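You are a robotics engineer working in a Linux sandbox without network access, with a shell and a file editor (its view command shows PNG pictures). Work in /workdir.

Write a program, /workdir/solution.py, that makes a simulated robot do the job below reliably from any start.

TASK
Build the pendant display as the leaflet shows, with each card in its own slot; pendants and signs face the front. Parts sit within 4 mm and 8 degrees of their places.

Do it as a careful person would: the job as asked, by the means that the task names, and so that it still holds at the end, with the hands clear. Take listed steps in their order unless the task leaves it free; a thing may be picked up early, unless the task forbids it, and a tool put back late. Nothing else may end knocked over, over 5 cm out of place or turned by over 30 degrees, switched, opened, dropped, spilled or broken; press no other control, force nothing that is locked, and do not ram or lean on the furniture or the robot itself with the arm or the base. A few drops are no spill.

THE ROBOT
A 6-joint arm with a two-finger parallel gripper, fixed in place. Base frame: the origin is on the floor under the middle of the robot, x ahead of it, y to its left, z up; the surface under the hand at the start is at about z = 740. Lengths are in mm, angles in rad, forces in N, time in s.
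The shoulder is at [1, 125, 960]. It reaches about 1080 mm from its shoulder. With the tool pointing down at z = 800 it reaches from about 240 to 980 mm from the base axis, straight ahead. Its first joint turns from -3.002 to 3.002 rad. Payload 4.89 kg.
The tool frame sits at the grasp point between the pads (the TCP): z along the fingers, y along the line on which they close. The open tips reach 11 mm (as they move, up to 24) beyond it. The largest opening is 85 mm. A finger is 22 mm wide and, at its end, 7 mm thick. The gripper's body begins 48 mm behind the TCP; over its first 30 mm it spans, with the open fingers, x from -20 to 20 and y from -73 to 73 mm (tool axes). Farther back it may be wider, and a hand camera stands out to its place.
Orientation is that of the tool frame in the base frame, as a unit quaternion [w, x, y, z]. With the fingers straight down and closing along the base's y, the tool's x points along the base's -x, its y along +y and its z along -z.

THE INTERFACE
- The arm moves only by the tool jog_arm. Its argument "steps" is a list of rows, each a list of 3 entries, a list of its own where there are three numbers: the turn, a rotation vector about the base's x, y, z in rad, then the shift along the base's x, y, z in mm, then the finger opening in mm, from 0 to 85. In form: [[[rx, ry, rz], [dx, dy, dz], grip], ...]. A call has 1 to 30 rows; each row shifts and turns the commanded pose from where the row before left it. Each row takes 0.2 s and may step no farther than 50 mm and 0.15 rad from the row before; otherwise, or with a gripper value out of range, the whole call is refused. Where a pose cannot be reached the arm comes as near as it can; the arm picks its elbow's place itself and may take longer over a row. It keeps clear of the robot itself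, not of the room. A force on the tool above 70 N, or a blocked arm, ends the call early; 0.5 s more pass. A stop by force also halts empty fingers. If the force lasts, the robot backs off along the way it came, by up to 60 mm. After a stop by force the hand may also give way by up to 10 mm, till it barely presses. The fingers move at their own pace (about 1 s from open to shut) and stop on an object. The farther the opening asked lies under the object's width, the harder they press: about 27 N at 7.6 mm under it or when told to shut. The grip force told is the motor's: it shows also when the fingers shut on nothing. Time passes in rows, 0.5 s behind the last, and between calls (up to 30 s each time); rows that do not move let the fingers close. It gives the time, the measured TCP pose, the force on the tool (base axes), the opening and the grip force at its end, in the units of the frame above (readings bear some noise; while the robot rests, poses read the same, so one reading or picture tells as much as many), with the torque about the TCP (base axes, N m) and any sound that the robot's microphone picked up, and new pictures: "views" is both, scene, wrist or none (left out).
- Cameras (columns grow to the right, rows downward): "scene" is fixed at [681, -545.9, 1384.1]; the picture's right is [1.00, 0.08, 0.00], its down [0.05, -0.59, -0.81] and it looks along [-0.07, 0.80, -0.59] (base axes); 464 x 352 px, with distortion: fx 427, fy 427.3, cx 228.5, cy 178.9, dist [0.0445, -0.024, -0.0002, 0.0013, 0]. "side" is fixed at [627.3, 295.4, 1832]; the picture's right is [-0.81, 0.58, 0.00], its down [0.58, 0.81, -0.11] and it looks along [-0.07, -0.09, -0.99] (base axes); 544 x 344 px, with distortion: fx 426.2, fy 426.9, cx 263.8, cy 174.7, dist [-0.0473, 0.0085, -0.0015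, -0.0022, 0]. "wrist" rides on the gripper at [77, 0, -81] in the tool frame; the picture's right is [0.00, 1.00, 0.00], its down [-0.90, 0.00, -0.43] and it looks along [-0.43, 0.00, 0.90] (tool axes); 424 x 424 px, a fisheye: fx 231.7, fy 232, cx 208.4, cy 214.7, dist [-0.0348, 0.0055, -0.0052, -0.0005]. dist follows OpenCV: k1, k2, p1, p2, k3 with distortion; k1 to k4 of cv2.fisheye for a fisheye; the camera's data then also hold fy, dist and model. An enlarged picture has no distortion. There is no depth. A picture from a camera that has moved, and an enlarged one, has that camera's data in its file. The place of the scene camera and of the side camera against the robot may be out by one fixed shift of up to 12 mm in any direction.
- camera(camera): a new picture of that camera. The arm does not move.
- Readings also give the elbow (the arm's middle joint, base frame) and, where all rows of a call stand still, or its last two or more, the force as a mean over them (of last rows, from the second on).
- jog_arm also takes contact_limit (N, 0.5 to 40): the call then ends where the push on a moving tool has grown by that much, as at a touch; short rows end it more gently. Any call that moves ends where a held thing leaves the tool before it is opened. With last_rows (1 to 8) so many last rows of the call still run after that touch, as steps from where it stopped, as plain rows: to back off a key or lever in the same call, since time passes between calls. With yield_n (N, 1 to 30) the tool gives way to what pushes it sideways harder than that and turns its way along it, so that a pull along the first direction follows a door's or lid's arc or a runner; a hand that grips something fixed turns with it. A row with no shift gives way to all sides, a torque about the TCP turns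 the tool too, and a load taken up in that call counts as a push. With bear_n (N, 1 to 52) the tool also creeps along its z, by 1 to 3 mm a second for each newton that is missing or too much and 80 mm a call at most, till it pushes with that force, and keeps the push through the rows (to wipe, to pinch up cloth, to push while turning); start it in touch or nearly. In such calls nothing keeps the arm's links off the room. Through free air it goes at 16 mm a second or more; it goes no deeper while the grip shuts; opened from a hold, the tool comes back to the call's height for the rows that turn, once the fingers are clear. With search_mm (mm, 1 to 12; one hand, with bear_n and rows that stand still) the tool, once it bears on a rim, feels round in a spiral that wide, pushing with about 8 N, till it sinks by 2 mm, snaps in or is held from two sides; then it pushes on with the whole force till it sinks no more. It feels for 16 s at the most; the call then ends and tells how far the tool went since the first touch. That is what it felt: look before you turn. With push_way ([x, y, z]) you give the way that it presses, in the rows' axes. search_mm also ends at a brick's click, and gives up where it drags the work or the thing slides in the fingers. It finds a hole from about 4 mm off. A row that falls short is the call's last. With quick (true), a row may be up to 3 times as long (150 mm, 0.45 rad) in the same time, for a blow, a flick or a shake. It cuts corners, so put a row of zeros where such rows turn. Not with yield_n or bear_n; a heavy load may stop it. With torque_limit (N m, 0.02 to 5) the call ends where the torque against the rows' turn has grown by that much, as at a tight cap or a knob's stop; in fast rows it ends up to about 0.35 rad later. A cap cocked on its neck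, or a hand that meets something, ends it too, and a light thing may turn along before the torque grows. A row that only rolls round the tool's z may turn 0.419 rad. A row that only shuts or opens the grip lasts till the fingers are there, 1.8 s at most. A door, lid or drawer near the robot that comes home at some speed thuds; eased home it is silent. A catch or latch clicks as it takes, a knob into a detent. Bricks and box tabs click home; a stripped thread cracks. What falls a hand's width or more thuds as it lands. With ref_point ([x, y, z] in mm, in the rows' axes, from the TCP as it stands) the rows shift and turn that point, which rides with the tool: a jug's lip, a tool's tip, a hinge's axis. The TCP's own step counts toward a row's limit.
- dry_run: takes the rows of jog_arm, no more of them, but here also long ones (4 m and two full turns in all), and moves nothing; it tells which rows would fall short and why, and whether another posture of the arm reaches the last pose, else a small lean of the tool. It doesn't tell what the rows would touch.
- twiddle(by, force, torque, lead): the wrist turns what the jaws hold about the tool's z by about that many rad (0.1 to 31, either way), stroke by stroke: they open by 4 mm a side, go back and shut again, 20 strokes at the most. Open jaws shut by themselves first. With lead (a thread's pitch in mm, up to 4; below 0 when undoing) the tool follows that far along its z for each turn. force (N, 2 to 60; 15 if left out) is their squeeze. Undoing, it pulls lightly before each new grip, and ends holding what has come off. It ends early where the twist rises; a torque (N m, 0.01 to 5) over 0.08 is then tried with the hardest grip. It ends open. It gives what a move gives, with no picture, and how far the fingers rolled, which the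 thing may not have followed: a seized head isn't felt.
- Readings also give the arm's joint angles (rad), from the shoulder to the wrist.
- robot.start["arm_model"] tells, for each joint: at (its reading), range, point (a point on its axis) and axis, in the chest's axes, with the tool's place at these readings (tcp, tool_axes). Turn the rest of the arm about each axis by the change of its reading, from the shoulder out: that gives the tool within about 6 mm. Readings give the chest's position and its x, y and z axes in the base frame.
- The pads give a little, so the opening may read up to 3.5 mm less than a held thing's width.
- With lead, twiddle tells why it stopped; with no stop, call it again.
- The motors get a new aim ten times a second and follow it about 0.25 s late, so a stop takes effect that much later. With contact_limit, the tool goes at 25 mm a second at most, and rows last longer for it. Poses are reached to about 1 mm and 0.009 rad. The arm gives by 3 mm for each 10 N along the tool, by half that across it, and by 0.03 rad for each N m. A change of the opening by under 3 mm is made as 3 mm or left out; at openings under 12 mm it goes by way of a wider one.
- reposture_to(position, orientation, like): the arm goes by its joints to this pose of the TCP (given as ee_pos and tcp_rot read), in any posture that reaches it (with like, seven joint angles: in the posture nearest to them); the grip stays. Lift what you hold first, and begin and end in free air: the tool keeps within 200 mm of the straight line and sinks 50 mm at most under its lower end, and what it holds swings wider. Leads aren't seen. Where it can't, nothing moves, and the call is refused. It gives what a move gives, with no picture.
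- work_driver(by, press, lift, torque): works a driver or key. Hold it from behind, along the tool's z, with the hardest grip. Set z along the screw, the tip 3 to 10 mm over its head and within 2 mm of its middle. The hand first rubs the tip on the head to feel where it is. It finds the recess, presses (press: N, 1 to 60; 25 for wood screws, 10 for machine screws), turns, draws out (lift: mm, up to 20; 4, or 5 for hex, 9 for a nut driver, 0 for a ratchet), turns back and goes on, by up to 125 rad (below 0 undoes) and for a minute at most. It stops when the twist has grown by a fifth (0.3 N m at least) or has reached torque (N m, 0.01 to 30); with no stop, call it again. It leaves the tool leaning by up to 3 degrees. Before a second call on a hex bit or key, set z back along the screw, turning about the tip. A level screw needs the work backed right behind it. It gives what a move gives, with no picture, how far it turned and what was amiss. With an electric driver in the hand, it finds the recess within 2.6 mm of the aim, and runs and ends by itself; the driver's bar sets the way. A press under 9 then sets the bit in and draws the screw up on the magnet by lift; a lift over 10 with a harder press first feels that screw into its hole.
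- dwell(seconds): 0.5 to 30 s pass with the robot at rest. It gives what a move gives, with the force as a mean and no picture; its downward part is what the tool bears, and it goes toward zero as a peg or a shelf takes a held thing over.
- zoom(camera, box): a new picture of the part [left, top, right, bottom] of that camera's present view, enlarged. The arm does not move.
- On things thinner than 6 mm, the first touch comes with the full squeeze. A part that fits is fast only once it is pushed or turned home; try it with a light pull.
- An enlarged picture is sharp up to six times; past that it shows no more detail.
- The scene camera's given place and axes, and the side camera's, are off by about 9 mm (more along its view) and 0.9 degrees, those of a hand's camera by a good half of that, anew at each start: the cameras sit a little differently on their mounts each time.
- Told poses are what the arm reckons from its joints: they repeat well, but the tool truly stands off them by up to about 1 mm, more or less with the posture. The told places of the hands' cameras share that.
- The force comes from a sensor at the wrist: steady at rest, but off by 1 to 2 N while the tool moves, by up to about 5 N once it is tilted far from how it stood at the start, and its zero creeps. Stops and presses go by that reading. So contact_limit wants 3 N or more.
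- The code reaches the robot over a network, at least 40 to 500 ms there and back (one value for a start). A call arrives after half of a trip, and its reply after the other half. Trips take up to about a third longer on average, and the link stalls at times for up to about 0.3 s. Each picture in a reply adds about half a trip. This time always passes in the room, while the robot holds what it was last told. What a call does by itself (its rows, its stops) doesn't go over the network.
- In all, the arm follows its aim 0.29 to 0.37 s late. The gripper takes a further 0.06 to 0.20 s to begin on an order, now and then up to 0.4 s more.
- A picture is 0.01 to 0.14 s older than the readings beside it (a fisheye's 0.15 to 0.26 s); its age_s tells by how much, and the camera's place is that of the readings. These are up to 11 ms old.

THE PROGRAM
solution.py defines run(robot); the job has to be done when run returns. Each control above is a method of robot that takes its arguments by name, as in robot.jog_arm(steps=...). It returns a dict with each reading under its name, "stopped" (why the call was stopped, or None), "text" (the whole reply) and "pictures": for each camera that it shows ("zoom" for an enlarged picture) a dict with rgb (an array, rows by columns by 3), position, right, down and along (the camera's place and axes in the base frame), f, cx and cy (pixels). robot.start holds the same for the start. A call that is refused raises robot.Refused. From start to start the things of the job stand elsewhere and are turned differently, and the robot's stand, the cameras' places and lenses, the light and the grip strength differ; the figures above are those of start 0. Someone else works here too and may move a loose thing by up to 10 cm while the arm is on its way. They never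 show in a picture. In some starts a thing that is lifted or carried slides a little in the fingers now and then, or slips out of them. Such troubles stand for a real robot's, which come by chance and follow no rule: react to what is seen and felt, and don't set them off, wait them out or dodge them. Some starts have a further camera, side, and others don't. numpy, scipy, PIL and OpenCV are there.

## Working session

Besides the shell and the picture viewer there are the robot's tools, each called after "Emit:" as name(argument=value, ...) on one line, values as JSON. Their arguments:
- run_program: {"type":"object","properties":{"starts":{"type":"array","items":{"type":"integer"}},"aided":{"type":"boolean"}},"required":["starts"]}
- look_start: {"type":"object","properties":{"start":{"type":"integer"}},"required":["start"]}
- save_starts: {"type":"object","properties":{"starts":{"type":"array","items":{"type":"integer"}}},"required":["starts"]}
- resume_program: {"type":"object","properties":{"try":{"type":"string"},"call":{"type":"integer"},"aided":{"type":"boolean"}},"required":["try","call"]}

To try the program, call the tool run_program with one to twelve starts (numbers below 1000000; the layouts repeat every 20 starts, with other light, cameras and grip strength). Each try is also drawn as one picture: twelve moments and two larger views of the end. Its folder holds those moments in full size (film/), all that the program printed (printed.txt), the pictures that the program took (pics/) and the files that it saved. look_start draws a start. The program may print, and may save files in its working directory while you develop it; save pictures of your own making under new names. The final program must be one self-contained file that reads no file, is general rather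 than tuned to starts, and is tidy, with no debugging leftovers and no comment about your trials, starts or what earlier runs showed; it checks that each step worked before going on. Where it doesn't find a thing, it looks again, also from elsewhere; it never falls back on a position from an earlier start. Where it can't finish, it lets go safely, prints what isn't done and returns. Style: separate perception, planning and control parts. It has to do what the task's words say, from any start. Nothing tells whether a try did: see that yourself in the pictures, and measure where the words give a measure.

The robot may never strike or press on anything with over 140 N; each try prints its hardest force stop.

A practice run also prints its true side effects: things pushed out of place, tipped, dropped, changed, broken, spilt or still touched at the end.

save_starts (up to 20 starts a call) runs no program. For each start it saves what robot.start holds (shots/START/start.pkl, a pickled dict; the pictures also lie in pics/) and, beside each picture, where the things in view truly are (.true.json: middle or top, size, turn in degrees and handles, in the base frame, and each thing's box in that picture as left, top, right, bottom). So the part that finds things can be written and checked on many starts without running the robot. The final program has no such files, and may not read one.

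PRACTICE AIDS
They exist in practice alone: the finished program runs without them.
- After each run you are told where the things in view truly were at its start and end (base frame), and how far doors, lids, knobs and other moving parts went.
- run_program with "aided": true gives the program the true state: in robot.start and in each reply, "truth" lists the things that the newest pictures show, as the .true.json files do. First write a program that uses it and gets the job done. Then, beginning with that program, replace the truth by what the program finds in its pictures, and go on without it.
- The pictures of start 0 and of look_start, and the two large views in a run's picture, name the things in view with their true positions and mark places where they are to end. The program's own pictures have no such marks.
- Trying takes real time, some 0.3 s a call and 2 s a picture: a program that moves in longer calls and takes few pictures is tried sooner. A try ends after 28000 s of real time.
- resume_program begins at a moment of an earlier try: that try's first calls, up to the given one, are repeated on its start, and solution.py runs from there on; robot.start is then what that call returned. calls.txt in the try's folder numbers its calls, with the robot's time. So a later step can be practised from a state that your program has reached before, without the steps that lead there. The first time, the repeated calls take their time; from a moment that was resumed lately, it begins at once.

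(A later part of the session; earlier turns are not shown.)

```bash
cd /workdir; wc -l src/*.py dev/*.py; cat dev/build.sh; cat src/10_geometry.py src/20_models.py src/25_leaflet.py
```

```text
  131 src/10_geometry.py
  162 src/20_models.py
   65 src/25_leaflet.py
  228 src/30_vision.py
  241 src/35_finding.py
  127 src/40_planning.py
   64 src/45_grasps.py
   99 src/50_control.py
  260 src/60_job.py
   42 dev/collect.py
   30 dev/geo.py
   52 dev/hooks.py
   34 dev/load.py
   18 dev/lv.py
   19 dev/show.py
   12 dev/truth.py
   10 dev/x1.py
   16 dev/x2.py
   39 dev/x_lib.py
 1649 total
#!/bin/bash
# usage: build.sh [extra dev files...]
cd /workdir; cat src/*.py "$@" > solution.py; python3 -m py_compile solution.py && wc -l solution.py
"""Builds the pendant display as its leaflet shows.

The hand camera is calibrated on the display's base, and models of the parts are fitted to the edges in
its pictures. Each part is located just before it is gripped, measured again in the hand together with its
seat, lowered under a force limit and checked once it has been let go.

Parts: geometry, models, perception, planning, control, and the job that ties them together.
"""

import functools
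import itertools

import cv2
import numpy as np
from scipy.optimize import least_squares, linear_sum_assignment
from scipy.spatial.transform import Rotation

# ======================================================================
# Geometry (mm, rad; poses are 4 x 4 matrices)
# ======================================================================

DEG = np.pi / 180
UP = np.array([0.0, 0.0, 1.0])
CORNERS = np.array(list(itertools.product((-1.0, 1.0), repeat=3)))


def pose(position=(0, 0, 0), turn=(0, 0, 0)):
    """The pose with this position and this rotation vector."""
    result = np.eye(4)
    result[:3, :3] = cv2.Rodrigues(np.array(turn, float))[0]
    result[:3, 3] = position
    return result


def shift(x=0.0, y=0.0, z=0.0):
    return pose((x, y, z))


def spin(x=0.0, y=0.0, z=0.0):
    return pose(turn=(x, y, z))


def turn_of(matrix):
    return Rotation.from_matrix(matrix[:3, :3]).as_rotvec()


def twist(frame):
    """Position and rotation vector of a pose, as six numbers."""
    return np.r_[frame[:3, 3], turn_of(frame)]


def inverse(frame):
    result = np.eye(4)
    result[:3, :3] = frame[:3, :3].T
    result[:3, 3] = -frame[:3, :3].T @ frame[:3, 3]
    return result


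def apply(frame, points):
    return np.asarray(points, float) @ frame[:3, :3].T + frame[:3, 3]


def unit(vectors):
    return vectors / (np.linalg.norm(vectors, axis=-1, keepdims=True) + 1e-12)


def wrap(angle):
    return (angle + np.pi) % (2 * np.pi) - np.pi


def heading(frame):
    """The direction of a pose's x axis, seen from above."""
    return np.arctan2(frame[1, 0], frame[0, 0])


def level(position, direction):
    return pose(position, (0, 0, direction))


def step_between(a, b):
    """Shift and turn, in the room's axes, that lead from one pose to another."""
    return np.r_[b[:3, 3] - a[:3, 3], turn_of(b[:3, :3] @ a[:3, :3].T)]


def stepped(frame, step):
    result = spin(*step[3:]) @ frame
    result[:3, 3] = frame[:3, 3] + step[:3]
    return result


def box(x, y, z):
    """A box as the map from the cube [-1, 1]^3; each side is a range, or a number for plus and minus that."""
    low, high = np.array([(-r, r) if np.isscalar(r) else sorted(r) for r in (x, y, z)], float).T
    return shift(*(low + high) / 2) @ np.diag(np.r_[(high - low) / 2, 1])


def bar(a, b, width, radius):
    """A box round the line between two points of the y-z plane."""
    way = np.subtract(b, a)
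    return pose((0, *a), (np.arctan2(way[1], way[0]), 0, 0)) @ box(width, (0, np.hypot(*way)), radius)


def corners_of(boxes):
    return np.einsum("nij,kj->nki", boxes[:, :3, :3], CORNERS) + boxes[:, None, :3, 3]


def rays_hit(origin, ends, boxes, skin=0.2):
    """Which straight lines from origin to ends pass through one of the boxes, deeper than its skin."""
    back = np.linalg.inv(boxes)
    limits = 1 - skin / np.linalg.norm(boxes[:, :3, :3], axis=1)
    start = back[:, :3, :3] @ origin + back[:, :3, 3]
    way = np.einsum("nij,pj->pni", back[:, :3, :3], ends - origin) + 1e-12
    first, second = (-limits - start) / way, (limits - start) / way
    enter, leave = np.minimum(first, second).max(2), np.maximum(first, second).min(2)
    return ((enter < leave) & (leave > 0) & (enter < 1)).any(1)


def clearance(first, second, enough=40.0):
    """The least gap between two sets of boxes by separating axes, up to enough; below zero they overlap."""
    spans = [np.abs(boxes[:, :3, :3]).sum(2) for boxes in (first, second)]
    apart = np.abs(first[:, None, :3, 3] - second[None, :, :3, 3]) - spans[0][:, None] - spans[1][None]
    i, j = np.nonzero(apart.max(2) < enough)
    if not len(i):
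        return enough
    a, b = first[i, :3, :3].transpose(0, 2, 1), second[j, :3, :3].transpose(0, 2, 1)
    crossed = np.cross(unit(a)[:, :, None], unit(b)[:, None]).reshape(-1, 9, 3)
    axes = unit(np.concatenate([a, b, crossed + 1e-7], 1))
    gaps = np.abs(np.einsum("nki,ni->nk", axes, first[i, :3, 3] - second[j, :3, 3]))
    gaps -= np.abs(axes @ np.concatenate([a, b], 1).transpose(0, 2, 1)).sum(2)
    return min(gaps.max(1).min(), enough)


# ======================================================================
# Models. A part's origin is the middle of its underside, x runs along
# its long side, y towards its back and z up.
# ======================================================================

def loop(corners):
    corners = [np.array(c, float) for c in corners]
    return list(zip(corners, corners[1:] + corners[:1]))


def rim(x, y, z, at=(0, 0)):
    """The outline of a level rectangle with these half sizes."""
    return loop([(at[0] + a * x, at[1] + b * y, z) for a, b in ((-1, -1), (1, -1), (1, 1), (-1, 1))])


def ring(radius, z, at):
    return loop([(at[0] + radius * np.cos(a), at[1] + radius * np.sin(a), z) for a in np.arange(10) * np.pi / 5])


def plate(outline, half):
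    """The edges of an upright plate with this outline in x and z."""
    faces = [edge for y in (-half, half) for edge in loop([(x, y, z) for x, z in outline])]
    return faces + [((x, -half, z), (x, half, z)) for x, z in outline]


def rounded_plate(x, half, height, radius):
    """The edges of an upright rectangular plate with rounded corners."""
    cut = 0.3 * radius
    right = [(x - radius, 0), (x - cut, cut), (x, radius), (x, height - radius), (x - cut, height - cut),
             (x - radius, height)]
    outline = right + [(-a, b) for a, b in reversed(right)]
    return plate(outline, half)[:24] + [((a, -half, b), (a, half, b)) for a, b in outline[1::3]]


class Shape:
    """A part's solid boxes, and the points along its edges that pictures are searched for.

    rods are round bars, seen by their flanks; sunk edges lie in a recess of the top.
    """

    def __init__(self, boxes, edges, spacing, rods=(), sunk=()):
        self.boxes = np.array(boxes)
        self.corners = corners_of(self.boxes).reshape(-1, 3)
        self.low, self.high = self.corners.min(0), self.corners.max(0)
        self.middle = (self.low + self.high) / 2
        lines = [(a, b, 0.0, 0.0) for a, b in edges]
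        lines += [(a, b, side * radius, 0.0) for a, b, radius in rods for side in (-1, 1)]
        lines += [(a, b, 0.0, BOARD - a[2]) for a, b in sunk]
        rows = []
        for a, b, radius, depth in lines:
            a, b = np.array(a, float), np.array(b, float)
            length = np.linalg.norm(b - a)
            count = max(round(length / spacing), min(round(length / 1.2), 3), 1)
            rows += [np.r_[a + (b - a) * (i + 0.5) / count, (b - a) / length, radius, depth] for i in range(count)]
        rows = np.array(rows).reshape(-1, 8)
        self.points, self.tangents, self.radii, self.depths = rows[:, :3], rows[:, 3:6], rows[:, 6], rows[:, 7]


TABLE_HEIGHT = 740.0                                    # roughly; it is measured at each start
BOARD = 18.0                                            # thickness of base, tray, rack and rails
GROOVE, NAME_SLOT, SOCKET = 10.0, 10.0, 14.0             # depths: for the sides, the nameplate, the cards
GROOVE_X, GROOVE_Y, NAME_SLOT_Y = 130.0, 15.0, -68.0
STEPS = ((-46.0, 24.0), (-10.0, 46.0), (26.0, 68.0))    # a side's pegs: place along it, height of the step
PEG = 12.5
FORK_X, FORK_FLOOR, FORK_TOP = 54.0, 110.0, 132.0
SLOT_X = (-90.0, -30.0, 30.0, 90.0)
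RACK_SLOTS = [(x, y) for y in (-62.0, -10.0, 42.0, 94.0) for x in (-72.0, 0.0, 72.0)]

BASE = Shape([box(145, 85, (0, BOARD))], rim(145, 85, BOARD) + rim(145, 85, 0), 5,
             sunk=[e for x in (-GROOVE_X, GROOVE_X) for e in rim(6.3, 62.3, BOARD - 1.3, (x, GROOVE_Y))]
             + rim(50.5, 1.8, BOARD - 1.3, (0, NAME_SLOT_Y)))
SIDE = Shape([box(62, 6, (0, 24)), box((-26, 62), 6, (0, 46)), box((10, 62), 6, (0, 68)), box((46, 62), 6, (0, 110)),
              box((46, 51.7), 6, (0, 132)), box((56.3, 62), 6, (0, 132))],
             plate([(-62, 0), (-62, 24), (-26, 24), (-26, 46), (10, 46), (10, 68), (46, 68), (46, 132), (50.4, 132),
                    (51.7, 130.5), (51.7, 110), (56.3, 110), (56.3, 130.5), (57.6, 132), (62, 132), (62, 0)], 6), 3,
             rods=[((x, 0, z + 1), (x, 0, z + 9), 2.5) for x, z in STEPS])
RAIL = Shape([box(140, 12, (0, BOARD))],
             plate([(-140, 0), (-140, BOARD), (140, BOARD), (140, 0)], 12)
             + [e for x in (-120, 120) for e in loop([(x, -12, 0), (x, -12, BOARD), (x, 12, BOARD), (x, 12, 0)])]
             + [e for x in (-GROOVE_X, GROOVE_X) for e in ring(3.2, BOARD, (x, 0))], 4,
             sunk=[e for x in SLOT_X for e in rim(22.3, 1.4, BOARD - 1.6, (x, 0))])
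HEADER = Shape([box(142, 2, (0, 58))], rounded_plate(142, 2, 58, 3), 4)
NAMEPLATE = Shape([box(50, 1.5, (0, 32))], plate([(-50, 0), (-50, 32), (50, 32), (50, 0)], 1.5), 2.5)
CARD = Shape([box(22, 1, (0, 62))], rounded_plate(22, 1, 62, 2.5), 3)
TRAY = Shape([box(155, 122, (0, BOARD))], rim(155, 122, BOARD) + rim(155, 122, 0), 6)
RACK = Shape([box(110, 132, (0, BOARD))], rim(110, 132, BOARD) + rim(110, 132, 0), 5,
             sunk=[e for slot in RACK_SLOTS for e in rim(22.3, 1.4, BOARD - 1.6, slot)])
LEAFLET = Shape([box(213, (0, 4), (0, 304))], loop([(-213, 0, 0), (213, 0, 0), (213, 0, 304), (-213, 0, 304)]), 8)
LEAFLET_LEAN = spin(x=-31 * DEG)

CAMERA_IN_TOOL = pose((77, 0, -82), (0, -25.4 * DEG, 0)) @ spin(z=np.pi / 2)
POINTING_DOWN = spin(y=np.pi)


def fingertip(opening):
    """How far the fingertips reach beyond the tool's origin."""
    return np.sqrt(57.5 ** 2 - (opening / 2 - 5.5) ** 2) - 33.2


def finger_boxes(opening):
    """Both fingers with their linkages, in the tool's frame."""
    half, tip = opening / 2, fingertip(opening)
    crank = 0.8 * (1 - opening / 85) - 0.12
    pivot, knuckle = (half + 7.7, tip - 44.5), (half + 27, tip - 50.5)
    elbow = (33 + 32 * np.cos(crank), -84 + 32 * np.sin(crank))
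    finger = np.array([box(11, (half, half + 7), (tip - 38, tip)),
                       box(11, (half + 6, half + 12), (tip - 38, tip - 11)),
                       bar((half + 7, tip - 42), (half + 29, tip - 49), 11, 5.5),
                       bar(np.add(knuckle, (-2, 3)), np.add(elbow, (2, -3)), 13, 6.5),
                       bar(np.add(pivot, (0, 5)), (13, -78), 19.5, 6.5),
                       bar(elbow, (30, -84), 13, 8)])
    return np.concatenate([finger, spin(z=np.pi) @ finger])


def hand_boxes(opening):
    """The whole hand with its camera, in the tool's frame."""
    return np.concatenate([finger_boxes(opening), [box(20, 32, (-78, -48)), box(40, 44, (-150, -76)),
                                                   box((30, 104), 18, (-125, -72)), box((-66, -30), 30, (-150, -88)),
                                                   box(48, 48, (-300, -140))]])


class Body:
    """A thing in the room, with its pose as far as it is known."""

    def __init__(self, name, shape, frame):
        self.name, self.shape, self.pose = name, shape, frame

    @property
    def boxes(self):
        return self.pose @ self.shape.boxes

    @property
    def corners(self):
        return apply(self.pose, self.shape.corners)

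    @property
    def middle(self):
        return apply(self.pose, self.shape.middle)

    def at(self, frame):
        return Body(self.name, self.shape, frame)

    def distance_to(self, frame):
        """How far the corner that is farthest from its place in that pose would have to go."""
        return np.linalg.norm(self.corners - apply(frame, self.shape.corners), axis=1).max()


def joined(bodies):
    """Bodies that move as one, in the frame of the first."""
    shape = Shape([inverse(bodies[0].pose) @ boxes for boxes in boxes_of(bodies)], (), 1)
    frames = [inverse(bodies[0].pose) @ body.pose for body in bodies]
    shape.points = np.concatenate([apply(frame, b.shape.points) for frame, b in zip(frames, bodies)])
    shape.tangents = np.concatenate([b.shape.tangents @ frame[:3, :3].T for frame, b in zip(frames, bodies)])
    shape.radii = np.concatenate([body.shape.radii for body in bodies])
    shape.depths = np.concatenate([body.shape.depths for body in bodies])
    return Body(bodies[0].name, shape, bodies[0].pose)


def boxes_of(bodies):
    return np.concatenate([body.boxes for body in bodies])


# ======================================================================
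# The leaflet: which part goes where, in the order of its steps
# ======================================================================

CARD_ROWS = (("top", "black", ("ring", "diamond", "round", "bar")),
             ("middle", "teal", ("bar", "ring", "diamond", "round")),
             ("bottom", "white", ("round", "bar", "ring", "diamond")))


class Seat:
    """A part's place in the display: its pose on the base, the seats that carry it, and how deep it engages."""

    def __init__(self, name, kind, frame, depth, carriers=()):
        self.name, self.kind, self.frame, self.depth, self.carriers = name, kind, frame, depth, carriers
        self.part = None

    def pose(self, base):
        """Where the part belongs, going by how its carriers truly stand."""
        frames = [seat.part.pose @ inverse(seat.frame) for seat in self.carriers] or [base.pose]
        left, right = apply(frames[0] @ self.frame, (-GROOVE_X, 0, 0)), apply(frames[-1] @ self.frame, (GROOVE_X, 0, 0))
        return level((left + right) / 2, np.arctan2(right[1] - left[1], right[0] - left[0]))


def leaflet_seats():
    foot = BOARD - GROOVE
    sides = [Seat(name + " side", "side", level((x, GROOVE_Y, foot), np.pi / 2), GROOVE)
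             for name, x in (("left", -GROOVE_X), ("right", GROOVE_X))]
    rails = {name: Seat(name + " rail", "rail", shift(0, GROOVE_Y + y, foot + z), PEG, sides)
             for name, (y, z) in zip(("bottom", "middle", "top"), STEPS)}
    cards = [Seat(f"{colour} {pendant} card", f"{colour} {pendant} card", rails[row].frame @ shift(x, 0, BOARD - SOCKET),
                  SOCKET, [rails[row]])
             for row, colour, pendants in CARD_ROWS for x, pendant in zip(SLOT_X, pendants)]
    signs = [Seat("nameplate", "nameplate", shift(0, NAME_SLOT_Y, BOARD - NAME_SLOT), NAME_SLOT),
             Seat("header", "header", shift(0, GROOVE_Y + FORK_X, foot + FORK_FLOOR), FORK_TOP - FORK_FLOOR, sides)]
    return sides + list(rails.values()) + cards + signs


class World:
    """What stands where, as last seen."""

    def __init__(self):
        self.table = TABLE_HEIGHT
        self.base = self.tray = self.rack = self.leaflet = None
        self.parts = []
        self.seats = leaflet_seats()

    @property
    def built(self):
        return [seat.part for seat in self.seats if seat.part]

    @property
    def loose(self):
        return [part for part in self.parts if part not in self.built]

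    def bodies(self, without=()):
        everything = [self.base, self.tray, self.rack, self.leaflet] + self.parts
        return [body for body in everything if body and body not in without]

    def slab(self, height):
        """Everything up to that height above the table, as one box."""
        return box(3000, 3000, (self.table - 100, self.table + height))[None]

    def obstacles(self, without=(), floor=0.0):
        return np.concatenate([self.slab(floor)] + [body.boxes for body in self.bodies(without)])
```

```bash
cd /workdir; cat src/30_vision.py src/35_finding.py
```

```text
# ======================================================================
# Perception: pictures, and fitting the models' edges to them
# ======================================================================

class View:
    """One picture with its camera. mount is how the camera truly sits against its told place."""

    def __init__(self, picture, mount=None, opening=None):
        self.rgb = np.asarray(picture["rgb"], np.float32)
        axes = np.array([picture["right"], picture["down"], picture["along"]], float).T
        self.told = pose(picture["position"], turn_of(axes))
        self.mount = np.eye(4) if mount is None else mount
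        self.focal = np.array([picture["f"], picture.get("fy", picture["f"])], float)
        self.centre = np.array([picture["cx"], picture["cy"]]) - 0.5
        self.dist = np.array(picture.get("dist", np.zeros(5)), float)
        self.fisheye = picture.get("model") == "fisheye"
        self.size = np.array(self.rgb.shape[1::-1])
        self.smooth = cv2.GaussianBlur(self.rgb, (0, 0), 0.7)
        self.floor = 0.25 * np.percentile(self.rgb.mean(2), 80) + 4
        self.free = self.field_of_view(opening)

    @property
    def camera(self):
        return self.told @ self.mount

    @property
    def tool(self):
        return self.told @ inverse(CAMERA_IN_TOOL)

    def lens(self, points):
        """Pixels of points given in the camera's frame."""
        flat, depth, k = points[..., :2], points[..., 2:], self.dist
        if self.fisheye:
            radius = np.linalg.norm(flat, axis=-1, keepdims=True) + 1e-9
            angle = np.minimum(np.arctan2(radius, depth), 1.4)
            square = angle ** 2
            flat = flat / radius * angle * (1 + square * (k[0] + square * (k[1] + square * (k[2] + square * k[3]))))
        else:
            flat = flat / np.maximum(depth, 1.0)
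            if k.any():
                square = np.minimum((flat ** 2).sum(-1, keepdims=True), 1.0)
                flat = flat * (1 + square * (k[0] + square * k[1]))
        return self.centre + self.focal * flat

    def project(self, points):
        return self.lens(apply(inverse(self.camera), points))

    def field_of_view(self, opening, margin=1.0):
        """The pixels that show the room, not the lens's rim or the gripper with a margin in mm round it."""
        free = np.zeros(self.rgb.shape[:2], np.uint8)
        free[2:-2, 2:-2] = 1
        if self.fisheye:
            rows, columns = np.indices(free.shape)
            free[np.hypot(columns - self.centre[0], rows - self.centre[1]) > 0.98 * self.focal[0]] = 0
        if opening is not None:
            boxes = np.concatenate([finger_boxes(opening), [box(22, 46, (-100, -46))]])
            grown = 1 + margin / np.linalg.norm(boxes[:, :3, :3], axis=1)
            boxes[:, :3, :3] *= grown[:, None]
            for corners in corners_of(inverse(CAMERA_IN_TOOL @ self.mount) @ boxes):
                pixels = self.lens(((corners[:, None] + corners[None]) / 2).reshape(-1, 3))
                cv2.fillConvexPoly(free, cv2.convexHull(np.clip(pixels, -9999, 9999).round().astype(np.int32)), 0)
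        return free.astype(bool)

    def shows(self, pixels):
        whole = np.clip(np.rint(pixels), 0, self.size - 1).astype(int)
        return self.free[whole[..., 1], whole[..., 0]]

    def hidden(self, points, bodies):
        """Which points lie behind one of the bodies."""
        return rays_hit(self.camera[:3, 3], points, boxes_of(bodies))

    def edges(self):
        return edge_field(self.smooth, self.floor) * self.free[..., None]

    def table_colour(self):
        """The colour of the table, which is the least red of the large surfaces."""
        colours = self.smooth[self.free & (self.smooth[..., 1] > 0.5 * self.floor)] + 2
        redness = colours[:, 0] / colours[:, 1]
        low, high = np.percentile(redness, (5, 30))
        return np.median(colours[(redness >= low) & (redness <= high)], 0)

    def sample(self, pixels, image=None):
        pixels = pixels.astype(np.float32)
        image = self.smooth if image is None else image
        return cv2.remap(image, pixels[..., 0], pixels[..., 1], cv2.INTER_LINEAR, borderMode=cv2.BORDER_REPLICATE)


class Trace:
    """The edge points of one body that one picture should show."""

    def __init__(self, view, body, scene):
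        self.view, self.body, shape = view, body, body.shape
        sight = unit(shape.points - apply(inverse(body.pose), view.camera[:3, 3]))
        across = np.cross(shape.tangents, sight)
        points = shape.points + unit(across) * shape.radii[:, None]
        keep = view.shows(view.project(apply(body.pose, points))) & (np.linalg.norm(across, axis=1) > 0.2)
        raised = points + shape.depths[:, None] * UP
        keep[keep] = ~view.hidden(apply(body.pose, raised[keep]), [body] + [b for b in scene if b is not body])
        self.points, self.tangents = points[keep], shape.tangents[keep]

    def linearise(self):
        """Pixels, edge normals, and how the edges move along these with the body's and the camera's pose."""
        view = self.view
        relative = inverse(view.camera) @ self.body.pose
        seen = apply(relative, self.points)
        self.pixels = view.lens(seen)
        slopes = np.stack([(view.lens(seen + 0.1 * e) - self.pixels) / 0.1 for e in np.eye(3)], -1)
        along = unit(np.einsum("nij,nj->ni", slopes, self.tangents @ relative[:3, :3].T))
        self.normals = along[:, ::-1] * [-1, 1]
        pull = np.einsum("ni,nij->nj", self.normals, slopes)
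        self.scale = np.linalg.norm(pull, axis=1)
        own = pull @ relative[:3, :3]
        self.by_body = np.hstack([own, np.cross(self.points, own)])
        self.by_camera = -np.hstack([pull, np.cross(seen, pull)])

    def profiles(self, reach):
        """Edge contrast at each whole pixel within reach along the normals."""
        steps = np.arange(-reach - 1, reach + 2)[None, :, None]
        line = self.pixels[:, None] + steps * self.normals[:, None]
        along = self.normals[:, None, ::-1] * [1, -1]
        colours = np.mean([self.view.sample(line + t * along) for t in (-2.4, -1.2, 0, 1.2, 2.4)], 0)
        slope = np.linalg.norm(colours[:, 2:] - colours[:, :-2], axis=2)
        return slope * self.view.shows(line[:, 1:-1]), colours[:, 1:-1].mean(2) + self.view.floor

    def match(self, blur):
        """For each point the offset of the likeliest edge in the picture, and how distinct that is."""
        spread = np.maximum(blur * self.scale, 1.2)[:, None]
        reach = int(min(2.5 * spread.max(), 40)) + 1
        slope, level = self.profiles(reach)
        left, mid, right = slope[:, :-2], slope[:, 1:-1], slope[:, 2:]
        offsets = np.arange(1 - reach, reach) + 0.5 * (left - right) / np.minimum(left + right - 2 * mid, -1e-6)
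        strength = distinct(mid / level[:, 1:-1]) * (mid >= left) * (mid > right)
        best = np.arange(len(mid)), (strength * np.exp(-0.5 * np.minimum((offsets / spread) ** 2, 60))).argmax(1)
        self.offsets, self.spread = np.clip(offsets[best], -reach, reach), spread[:, 0]
        self.strength = strength[best]


def distinct(contrast):
    return contrast ** 2 / (contrast ** 2 + 0.1 ** 2)


def edge_field(colours, floor):
    """At each pixel the doubled direction across the edge there, as long as that edge is distinct."""
    across, down = (cv2.Sobel(colours, cv2.CV_32F, *way, scale=0.25) for way in ((1, 0), (0, 1)))
    xx, yy, xy = (across ** 2).sum(2), (down ** 2).sum(2), (across * down).sum(2)
    return np.dstack([xx - yy, 2 * xy]) / (xx + yy + (0.1 * (colours.mean(2) + floor)) ** 2)[..., None]


def doubled(normals):
    x, y = normals[..., 0], normals[..., 1]
    return np.stack([x * x - y * y, 2 * x * y], -1)


def search(views, body, scene, spans, cell):
    """Tries a grid of moves up to spans (six numbers, own axes) about the body's middle and takes the best."""
    size = (body.shape.high - body.shape.low) / 2
    strides = cell / np.r_[1, 1, 1, [np.hypot(size[i - 1], size[i - 2]) for i in range(3)]]
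    moves = np.array(list(itertools.product(*(np.arange(-n, n + 1) for n in np.rint(spans / strides))))) * strides
    turns = Rotation.from_rotvec(moves[:, 3:]).as_matrix()
    scores = -0.5 * ((moves / np.maximum(spans, 1e-9)) ** 2).sum(1)
    for view in views:
        trace = Trace(view, body, scene)
        if not len(trace.points):
            continue
        trace.linearise()
        field = cv2.GaussianBlur(view.edges, (0, 0), max(0.4 * cell * np.median(trace.scale), 0.5))
        points = (trace.points - body.shape.middle) @ turns.transpose(0, 2, 1) + moves[:, None, :3]
        pixels = view.project(apply(body.pose, points + body.shape.middle))
        scores += np.einsum("kni,ni->k", view.sample(pixels, field), doubled(trace.normals))
    best = moves[scores.argmax()]
    body.pose = body.pose @ pose(body.shape.middle + best[:3], best[3:]) @ shift(*-body.shape.middle)


def support(views, body, scene):
    """The share of a body's edge points that the pictures bear out, of those that they should show."""
    found = []
    for view in views:
        trace = Trace(view, body, scene)
        if len(trace.points):
            trace.linearise()
            trace.match(0.3)
            found.extend(trace.strength * (np.abs(trace.offsets) < trace.spread))
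    return sum(found) / (len(found) + 5)


def refine(views, freedom, scene=(), blurs=(1.5, 1.0, 0.7, 0.5, 0.35, 0.3), mount_freedom=None):
    """Moves bodies onto the pictures' edges, and gives how far each has been moved.

    freedom maps each body to how far it is likely to be off (six numbers, its own axes).
    With mount_freedom the camera's seat is fitted as well, and each arm pose may be off a little.
    """
    bodies = list(freedom)
    scene = bodies + [b for b in scene if b not in freedom]
    priors = [freedom[b] for b in bodies]
    stands = [] if mount_freedom is None else list(views)
    if stands:
        priors += [mount_freedom] + [(0.2, 0.2, 0.2, 5e-4, 5e-4, 5e-4)] * len(stands)
    weights = 1 / np.maximum(np.concatenate(priors), 1e-7) ** 2
    moved = np.zeros(len(weights))
    for blur in blurs:
        traces = [t for t in (Trace(v, b, scene) for v in views for b in bodies) if len(t.points)]
        for _ in range(2):
            normal, right = np.diag(weights), -weights * moved
            for trace in traces:
                trace.linearise()
                trace.match(blur)
                trust = trace.strength * np.maximum(1 - (trace.offsets / (2.2 * trace.spread)) ** 2, 0) ** 2
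                trust = trust / (1.0 + (0.2 * trace.scale) ** 2)
                rows = np.zeros((len(trust), len(priors), 6))
                rows[:, bodies.index(trace.body)] = trace.by_body
                if stands:
                    rows[:, len(bodies)] = rows[:, len(bodies) + 1 + stands.index(trace.view)] = trace.by_camera
                rows = rows.reshape(len(trust), -1)
                normal += rows.T @ (rows * trust[:, None])
                right += rows.T @ (trust * trace.offsets)
            step = np.linalg.solve(normal, right)
            moved += step
            step = step.reshape(-1, 6)
            for body, change in zip(bodies, step):
                body.pose = body.pose @ pose(change[:3], change[3:])
            for view in stands:
                change = step[len(bodies)] + step[len(bodies) + 1 + stands.index(view)]
                view.mount = view.mount @ pose(change[:3], change[3:])
    return moved.reshape(-1, 6)


# ======================================================================
# Perception: finding things on the table, and telling the cards apart
# ======================================================================

# Colours against the table's: log of red over green, log of blue over green, log of brightness.
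MATERIALS = {"table": (0.03, 0.0, 0.05), "dark": (0.77, -0.8, -0.35), "pale": (0.51, -0.32, 0.25),
             "cream": (0.41, -0.18, 0.62), "red": (1.25, -0.45, -0.8), "paper": (0.29, 0.15, 0.85),
             "yellow": (0.5, -1.5, 0.4)}


def tints(colours, reference):
    red, green, blue = np.moveaxis(np.log((colours + 2) / reference), -1, 0)
    return np.stack([red - green, blue - green, green], -1)


def materials(colours, reference):
    """How likely each of the materials is for these colours."""
    misses = (tints(colours, reference)[..., None, :] - np.float32(list(MATERIALS.values()))) / (0.13, 0.35, 0.33)
    likely = np.exp(-0.5 * (misses ** 2).sum(-1))
    return likely / (likely.sum(-1, keepdims=True) + 0.003)


def spots(xs, ys, z):
    return np.array([(x, y, z) for x in np.atleast_1d(xs) for y in np.atleast_1d(ys)], float)


def face_spots(xs, heights, y):
    return spots(xs, heights, y)[:, [0, 2, 1]]


def border(x, y, z):
    """Points round a level rectangle."""
    return np.r_[spots(np.linspace(-0.9, 0.9, 7) * x, (-y, y), z), spots((-x, x), np.linspace(-0.9, 0.9, 7) * y, z)]


def outline(x, y, z, ends=7):
    """The clues that a level rectangle gives: edges along x, and edges along y."""
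    return [("along", spots(np.linspace(-0.9, 0.9, 9) * x, (-y, y), z)),
            ("across", spots((-x, x), np.linspace(-0.8, 0.8, ends) * y, z))]


def board_clues(shape, material):
    x, y, z = shape.high
    return outline(x, y, z) + [(material, border(x - 8, y - 8, z)), ("table", border(x + 22, y + 22, z))]


def rail_clues(half, height):
    return outline(140, half, height, 2)[:1] + outline(120, half, height, 2)[1:] + [
        ("cream", spots(np.linspace(-112, 112, 9), (4.5 - half, half - 4.5), height)),
        ("dark", spots((-135, -125), (4 - half, half - 4), height)),
        ("dark", spots((125, 135), (4 - half, half - 4), height))]


def sheet_spots(xs, heights):
    return apply(LEAFLET_LEAN, face_spots(xs, heights, 0))


BASE_CLUES = board_clues(BASE, "dark")
TRAY_CLUES = board_clues(TRAY, "pale cream")
RACK_CLUES = board_clues(RACK, "pale cream")
LEAFLET_CLUES = [("along", sheet_spots(np.linspace(-200, 200, 15), 0)),
                 ("paper", sheet_spots(np.linspace(-200, 200, 9), 10)),
                 ("paper", sheet_spots((-203, 203), (10, 50, 100))),
                 ("table", spots(np.linspace(-200, 200, 9), -12, 0))]


class TopView:
    """Pictures laid flat on level planes, where things are looked for by their clues: edges and materials."""

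    CELL, MARGIN = 3.0, 80

    def __init__(self, views, centre, reach):
        self.views, self.count = views, 2 * round(reach / self.CELL)
        ticks = (np.arange(self.count + 2 * self.MARGIN) - self.count // 2 - self.MARGIN) * self.CELL
        self.grid = np.stack(np.meshgrid(ticks, ticks), -1) + centre[:2]
        self.places = self.grid[self.MARGIN:-self.MARGIN, self.MARGIN:-self.MARGIN]
        self.layers = {}

    def layer(self, height):
        """Edges and materials at that height, taken mostly from the pictures that look down most steeply."""
        height = round(height)
        if height not in self.layers:
            points = np.dstack([self.grid, np.full(self.grid.shape[:2], height)])
            total, weights = 0, 1e-3
            for view in self.views:
                pixels = view.project(points)
                colours = view.sample(pixels)
                weight = (view.shows(pixels) * unit(view.camera[:3, 3] - points)[..., 2] ** 8)[..., None]
                clues = np.dstack([edge_field(colours, view.floor), materials(colours, view.table_colour)])
                total, weights = total + weight * clues, weights + weight
            maps = cv2.GaussianBlur(np.float32(total / weights), (0, 0), 0.7)
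            self.layers[height] = dict(zip(["straight", "slanting", *MATERIALS], cv2.split(maps)))
        return self.layers[height]

    def evidence(self, clue, height, direction):
        layer = self.layer(height)
        if clue in ("along", "across"):
            angle = 2 * direction + (np.pi if clue == "along" else 0)
            return cv2.addWeighted(layer["straight"], np.cos(angle), layer["slanting"], np.sin(angle), 0)
        return sum(layer[name] for name in clue.split())

    def find(self, clues, floor, directions, wanted=1):
        """The likeliest poses, with their scores, for a thing that stands at the height floor."""
        best, turned = np.zeros((2, self.count, self.count), np.float32)
        for direction in directions:
            score = np.ones_like(best)
            for clue, points in clues:
                total = np.zeros_like(best)
                cells = np.rint(apply(spin(z=direction), points)[:, :2] / self.CELL).astype(int) + self.MARGIN
                for height in np.unique(points[:, 2]):
                    image = self.evidence(clue, floor + height, direction)
                    for column, row in cells[points[:, 2] == height]:
                        total += image[row:row + self.count, column:column + self.count]
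                score *= np.maximum(total / len(points), 0) + 0.05
            turned[score > best] = direction
            best = np.maximum(best, score)
        found = []
        for _ in range(wanted):
            at = np.unravel_index(best.argmax(), best.shape)
            found.append((best[at] ** (1 / len(clues)), level((*self.places[at], floor), turned[at])))
            best[np.linalg.norm(self.places - self.places[at], axis=2) < 20] = 0
        return found


HALF_TURN = np.arange(0, 180, 2) * DEG
FULL_TURN = np.arange(0, 360, 3) * DEG


def resting(body, shove, sink, lean, turn):
    """Six numbers in the body's own axes: this much along the table and up, this much tilt and turn."""
    upness = np.abs(body.pose[2, :3]) > 0.7
    return np.r_[np.where(upness, sink, shove), np.where(upness, turn, lean)]


def freedom_of(body):
    """How far a thing at rest may be off, once it is roughly found; flat things may lean in their slots."""
    freedom = resting(body, 2.0, 0.3, 0.002, 0.02)
    if body.shape in (CARD, NAMEPLATE, HEADER):
        freedom[3] = 0.05
    return freedom


def locate(views, body, scene, reach=0.0):
    """Fits a thing at rest that is within reach of where it is thought to be, and gives its support."""
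    if reach:
        turn = min(0.12, 1.2 * reach / body.shape.high[0])
        search(views, body, scene, resting(body, reach, 0, 0, turn), max(1.0, reach / 7))
    refine(views, {body: freedom_of(body)}, scene)
    return support(views, body, scene)


def best_of(views, guesses, scene, reach=0.0):
    """Of several guesses for one thing, the one that fits best, with its support."""
    return max(((locate(views, guess, scene, reach), guess) for guess in guesses), key=lambda fit: fit[0])


def calibrate(views, base):
    """Finds how the camera sits on the hand, from pictures of the base from several sides. Gives that mount."""
    corners, seen = BASE.corners[1::2], []
    for view in views:
        fits = []
        for turn in (0, np.pi):
            guess = base.at(base.pose @ spin(z=turn))
            search([view], guess, (), np.array([28, 28, 16, 0, 0, 0.05]), 4.0)
            search([view], guess, (), np.array([4, 4, 8, 0.025, 0.015, 0.015]), 2.0)
            refine([view], {guess: (5, 5, 5, 0.02, 0.02, 0.02)}, blurs=(2.5, 2, 1.5, 1, 0.7, 0.5))
            fits.append((support([view], guess, ()), guess.pose))
        seen.append(fits)
    side = np.argmax([sum(fits[i][0] for fits in seen) for i in (0, 1)])
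    seen = [fits[side][1] for fits in seen]

    def misses(x):
        mount, points = pose(x[:3], x[3:6]), apply(level(x[6:9], x[9]), corners)
        errors = [v.lens(apply(inverse(v.told @ mount), points)) - v.project(apply(frame, corners))
                  for v, frame in zip(views, seen)]
        return np.r_[np.ravel(errors), x[:3] / 8, x[3:6] / 0.015]

    x = least_squares(misses, np.r_[np.zeros(6), seen[0][:3, 3], heading(seen[0])], loss="soft_l1").x
    base.pose = level(x[6:9], x[9])
    return adjust_mount(views, pose(x[:3], x[3:6]), base, ())


def adjust_mount(views, mount, base, scene):
    """Improves a roughly known mount on the edges of the base, and gives it."""
    for view in views:
        view.mount = mount
    moved = refine(views, {base: (2, 2, 2, 1e-4, 1e-4, 0.01)}, scene, (2.5, 2, 1.5, 1, 0.7, 0.5, 0.35, 0.3),
                   mount_freedom=(3, 3, 3, 0.008, 0.008, 0.008))
    mount = mount @ pose(moved[1, :3], moved[1, 3:])
    for view in views:
        view.mount = mount
    return mount


def find_rails(views, top, scene, table, wanted):
    """The rails that stand or lie on the table or on one of the boards."""
    fits = []
    for floor in (table, table + BOARD):
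        for half, height, roll in ((12, 18, np.eye(4)), (9, 24, shift(0, 9, 12) @ spin(x=np.pi / 2))):
            for _, frame in top.find(rail_clues(half, height), floor, HALF_TURN, wanted + 2):
                rail = Body("rail", RAIL, frame @ roll)
                below = rays_hit(rail.middle, rail.middle - [[0, 0, 20]], boxes_of(scene), skin=-4)[0]
                if (below or floor == table) and clearance(rail.boxes, boxes_of(scene)) > -8:
                    fits.append((locate(views, rail, scene, 6), rail))
    rails = []
    for fit, rail in sorted(fits, key=lambda pair: -pair[0]):
        note("rail?", round(fit, 2), rail.middle.round(), rail.pose[2, 2].round(1))  # dev
        if fit > 0.5 and len(rails) < wanted and clearance(rail.boxes, boxes_of(scene + rails)) > -3:
            rails.append(rail)
    return rails


CARD_TINTS = {"black": (0.42, 0.05, -2.1), "teal": (-1.5, 0.1, -0.3), "white": (0.35, -0.04, 0.45)}
BLUE, ORANGE, BRASS = (-0.3, 0.8, -0.8), (0.9, -1.8, -0.4), (0.67, -2.4, -0.1)


def colour_at(view, body, points):
    return np.median(view.sample(view.project(apply(body.pose, points))[None])[0], 0)


def card_misfits(view, card, reference):
    """How badly a card's face fits each name, by the card's colour and by its pendant's middle and flanks."""
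    def misfit(seen, wanted):
        return np.linalg.norm((seen - wanted) * (1, 0.5, 0.6))

    ground, middle, flanks = (tints(colour_at(view, card, points), reference) for points in (
        face_spots((-16, -13, 13, 16), (48, 53), -1), face_spots((-1, 1), (29, 31, 33), -3), face_spots((-7, 7), 31, -3)))
    pendants = {"ring": (ground, flanks), "round": (BLUE, BLUE), "diamond": (ORANGE, ORANGE), "bar": (BRASS, ground)}
    return {f"{colour} {pendant} card": misfit(ground, tint) + misfit(middle, centre) + 0.5 * misfit(flanks, sides)
            for colour, tint in CARD_TINTS.items() for pendant, (centre, sides) in pendants.items()}


def name_cards(view, cards, reference):
    """Gives each card its name, using every name once. Tells how many were not each card's first choice."""
    table = [card_misfits(view, card, reference) for card in cards]
    names, costs = list(table[0]), np.array([list(row.values()) for row in table])
    choices = linear_sum_assignment(costs)[1]
    for card, choice in zip(cards, choices):
        card.name = names[choice]
    return int((choices != costs.argmin(1)).sum())
```

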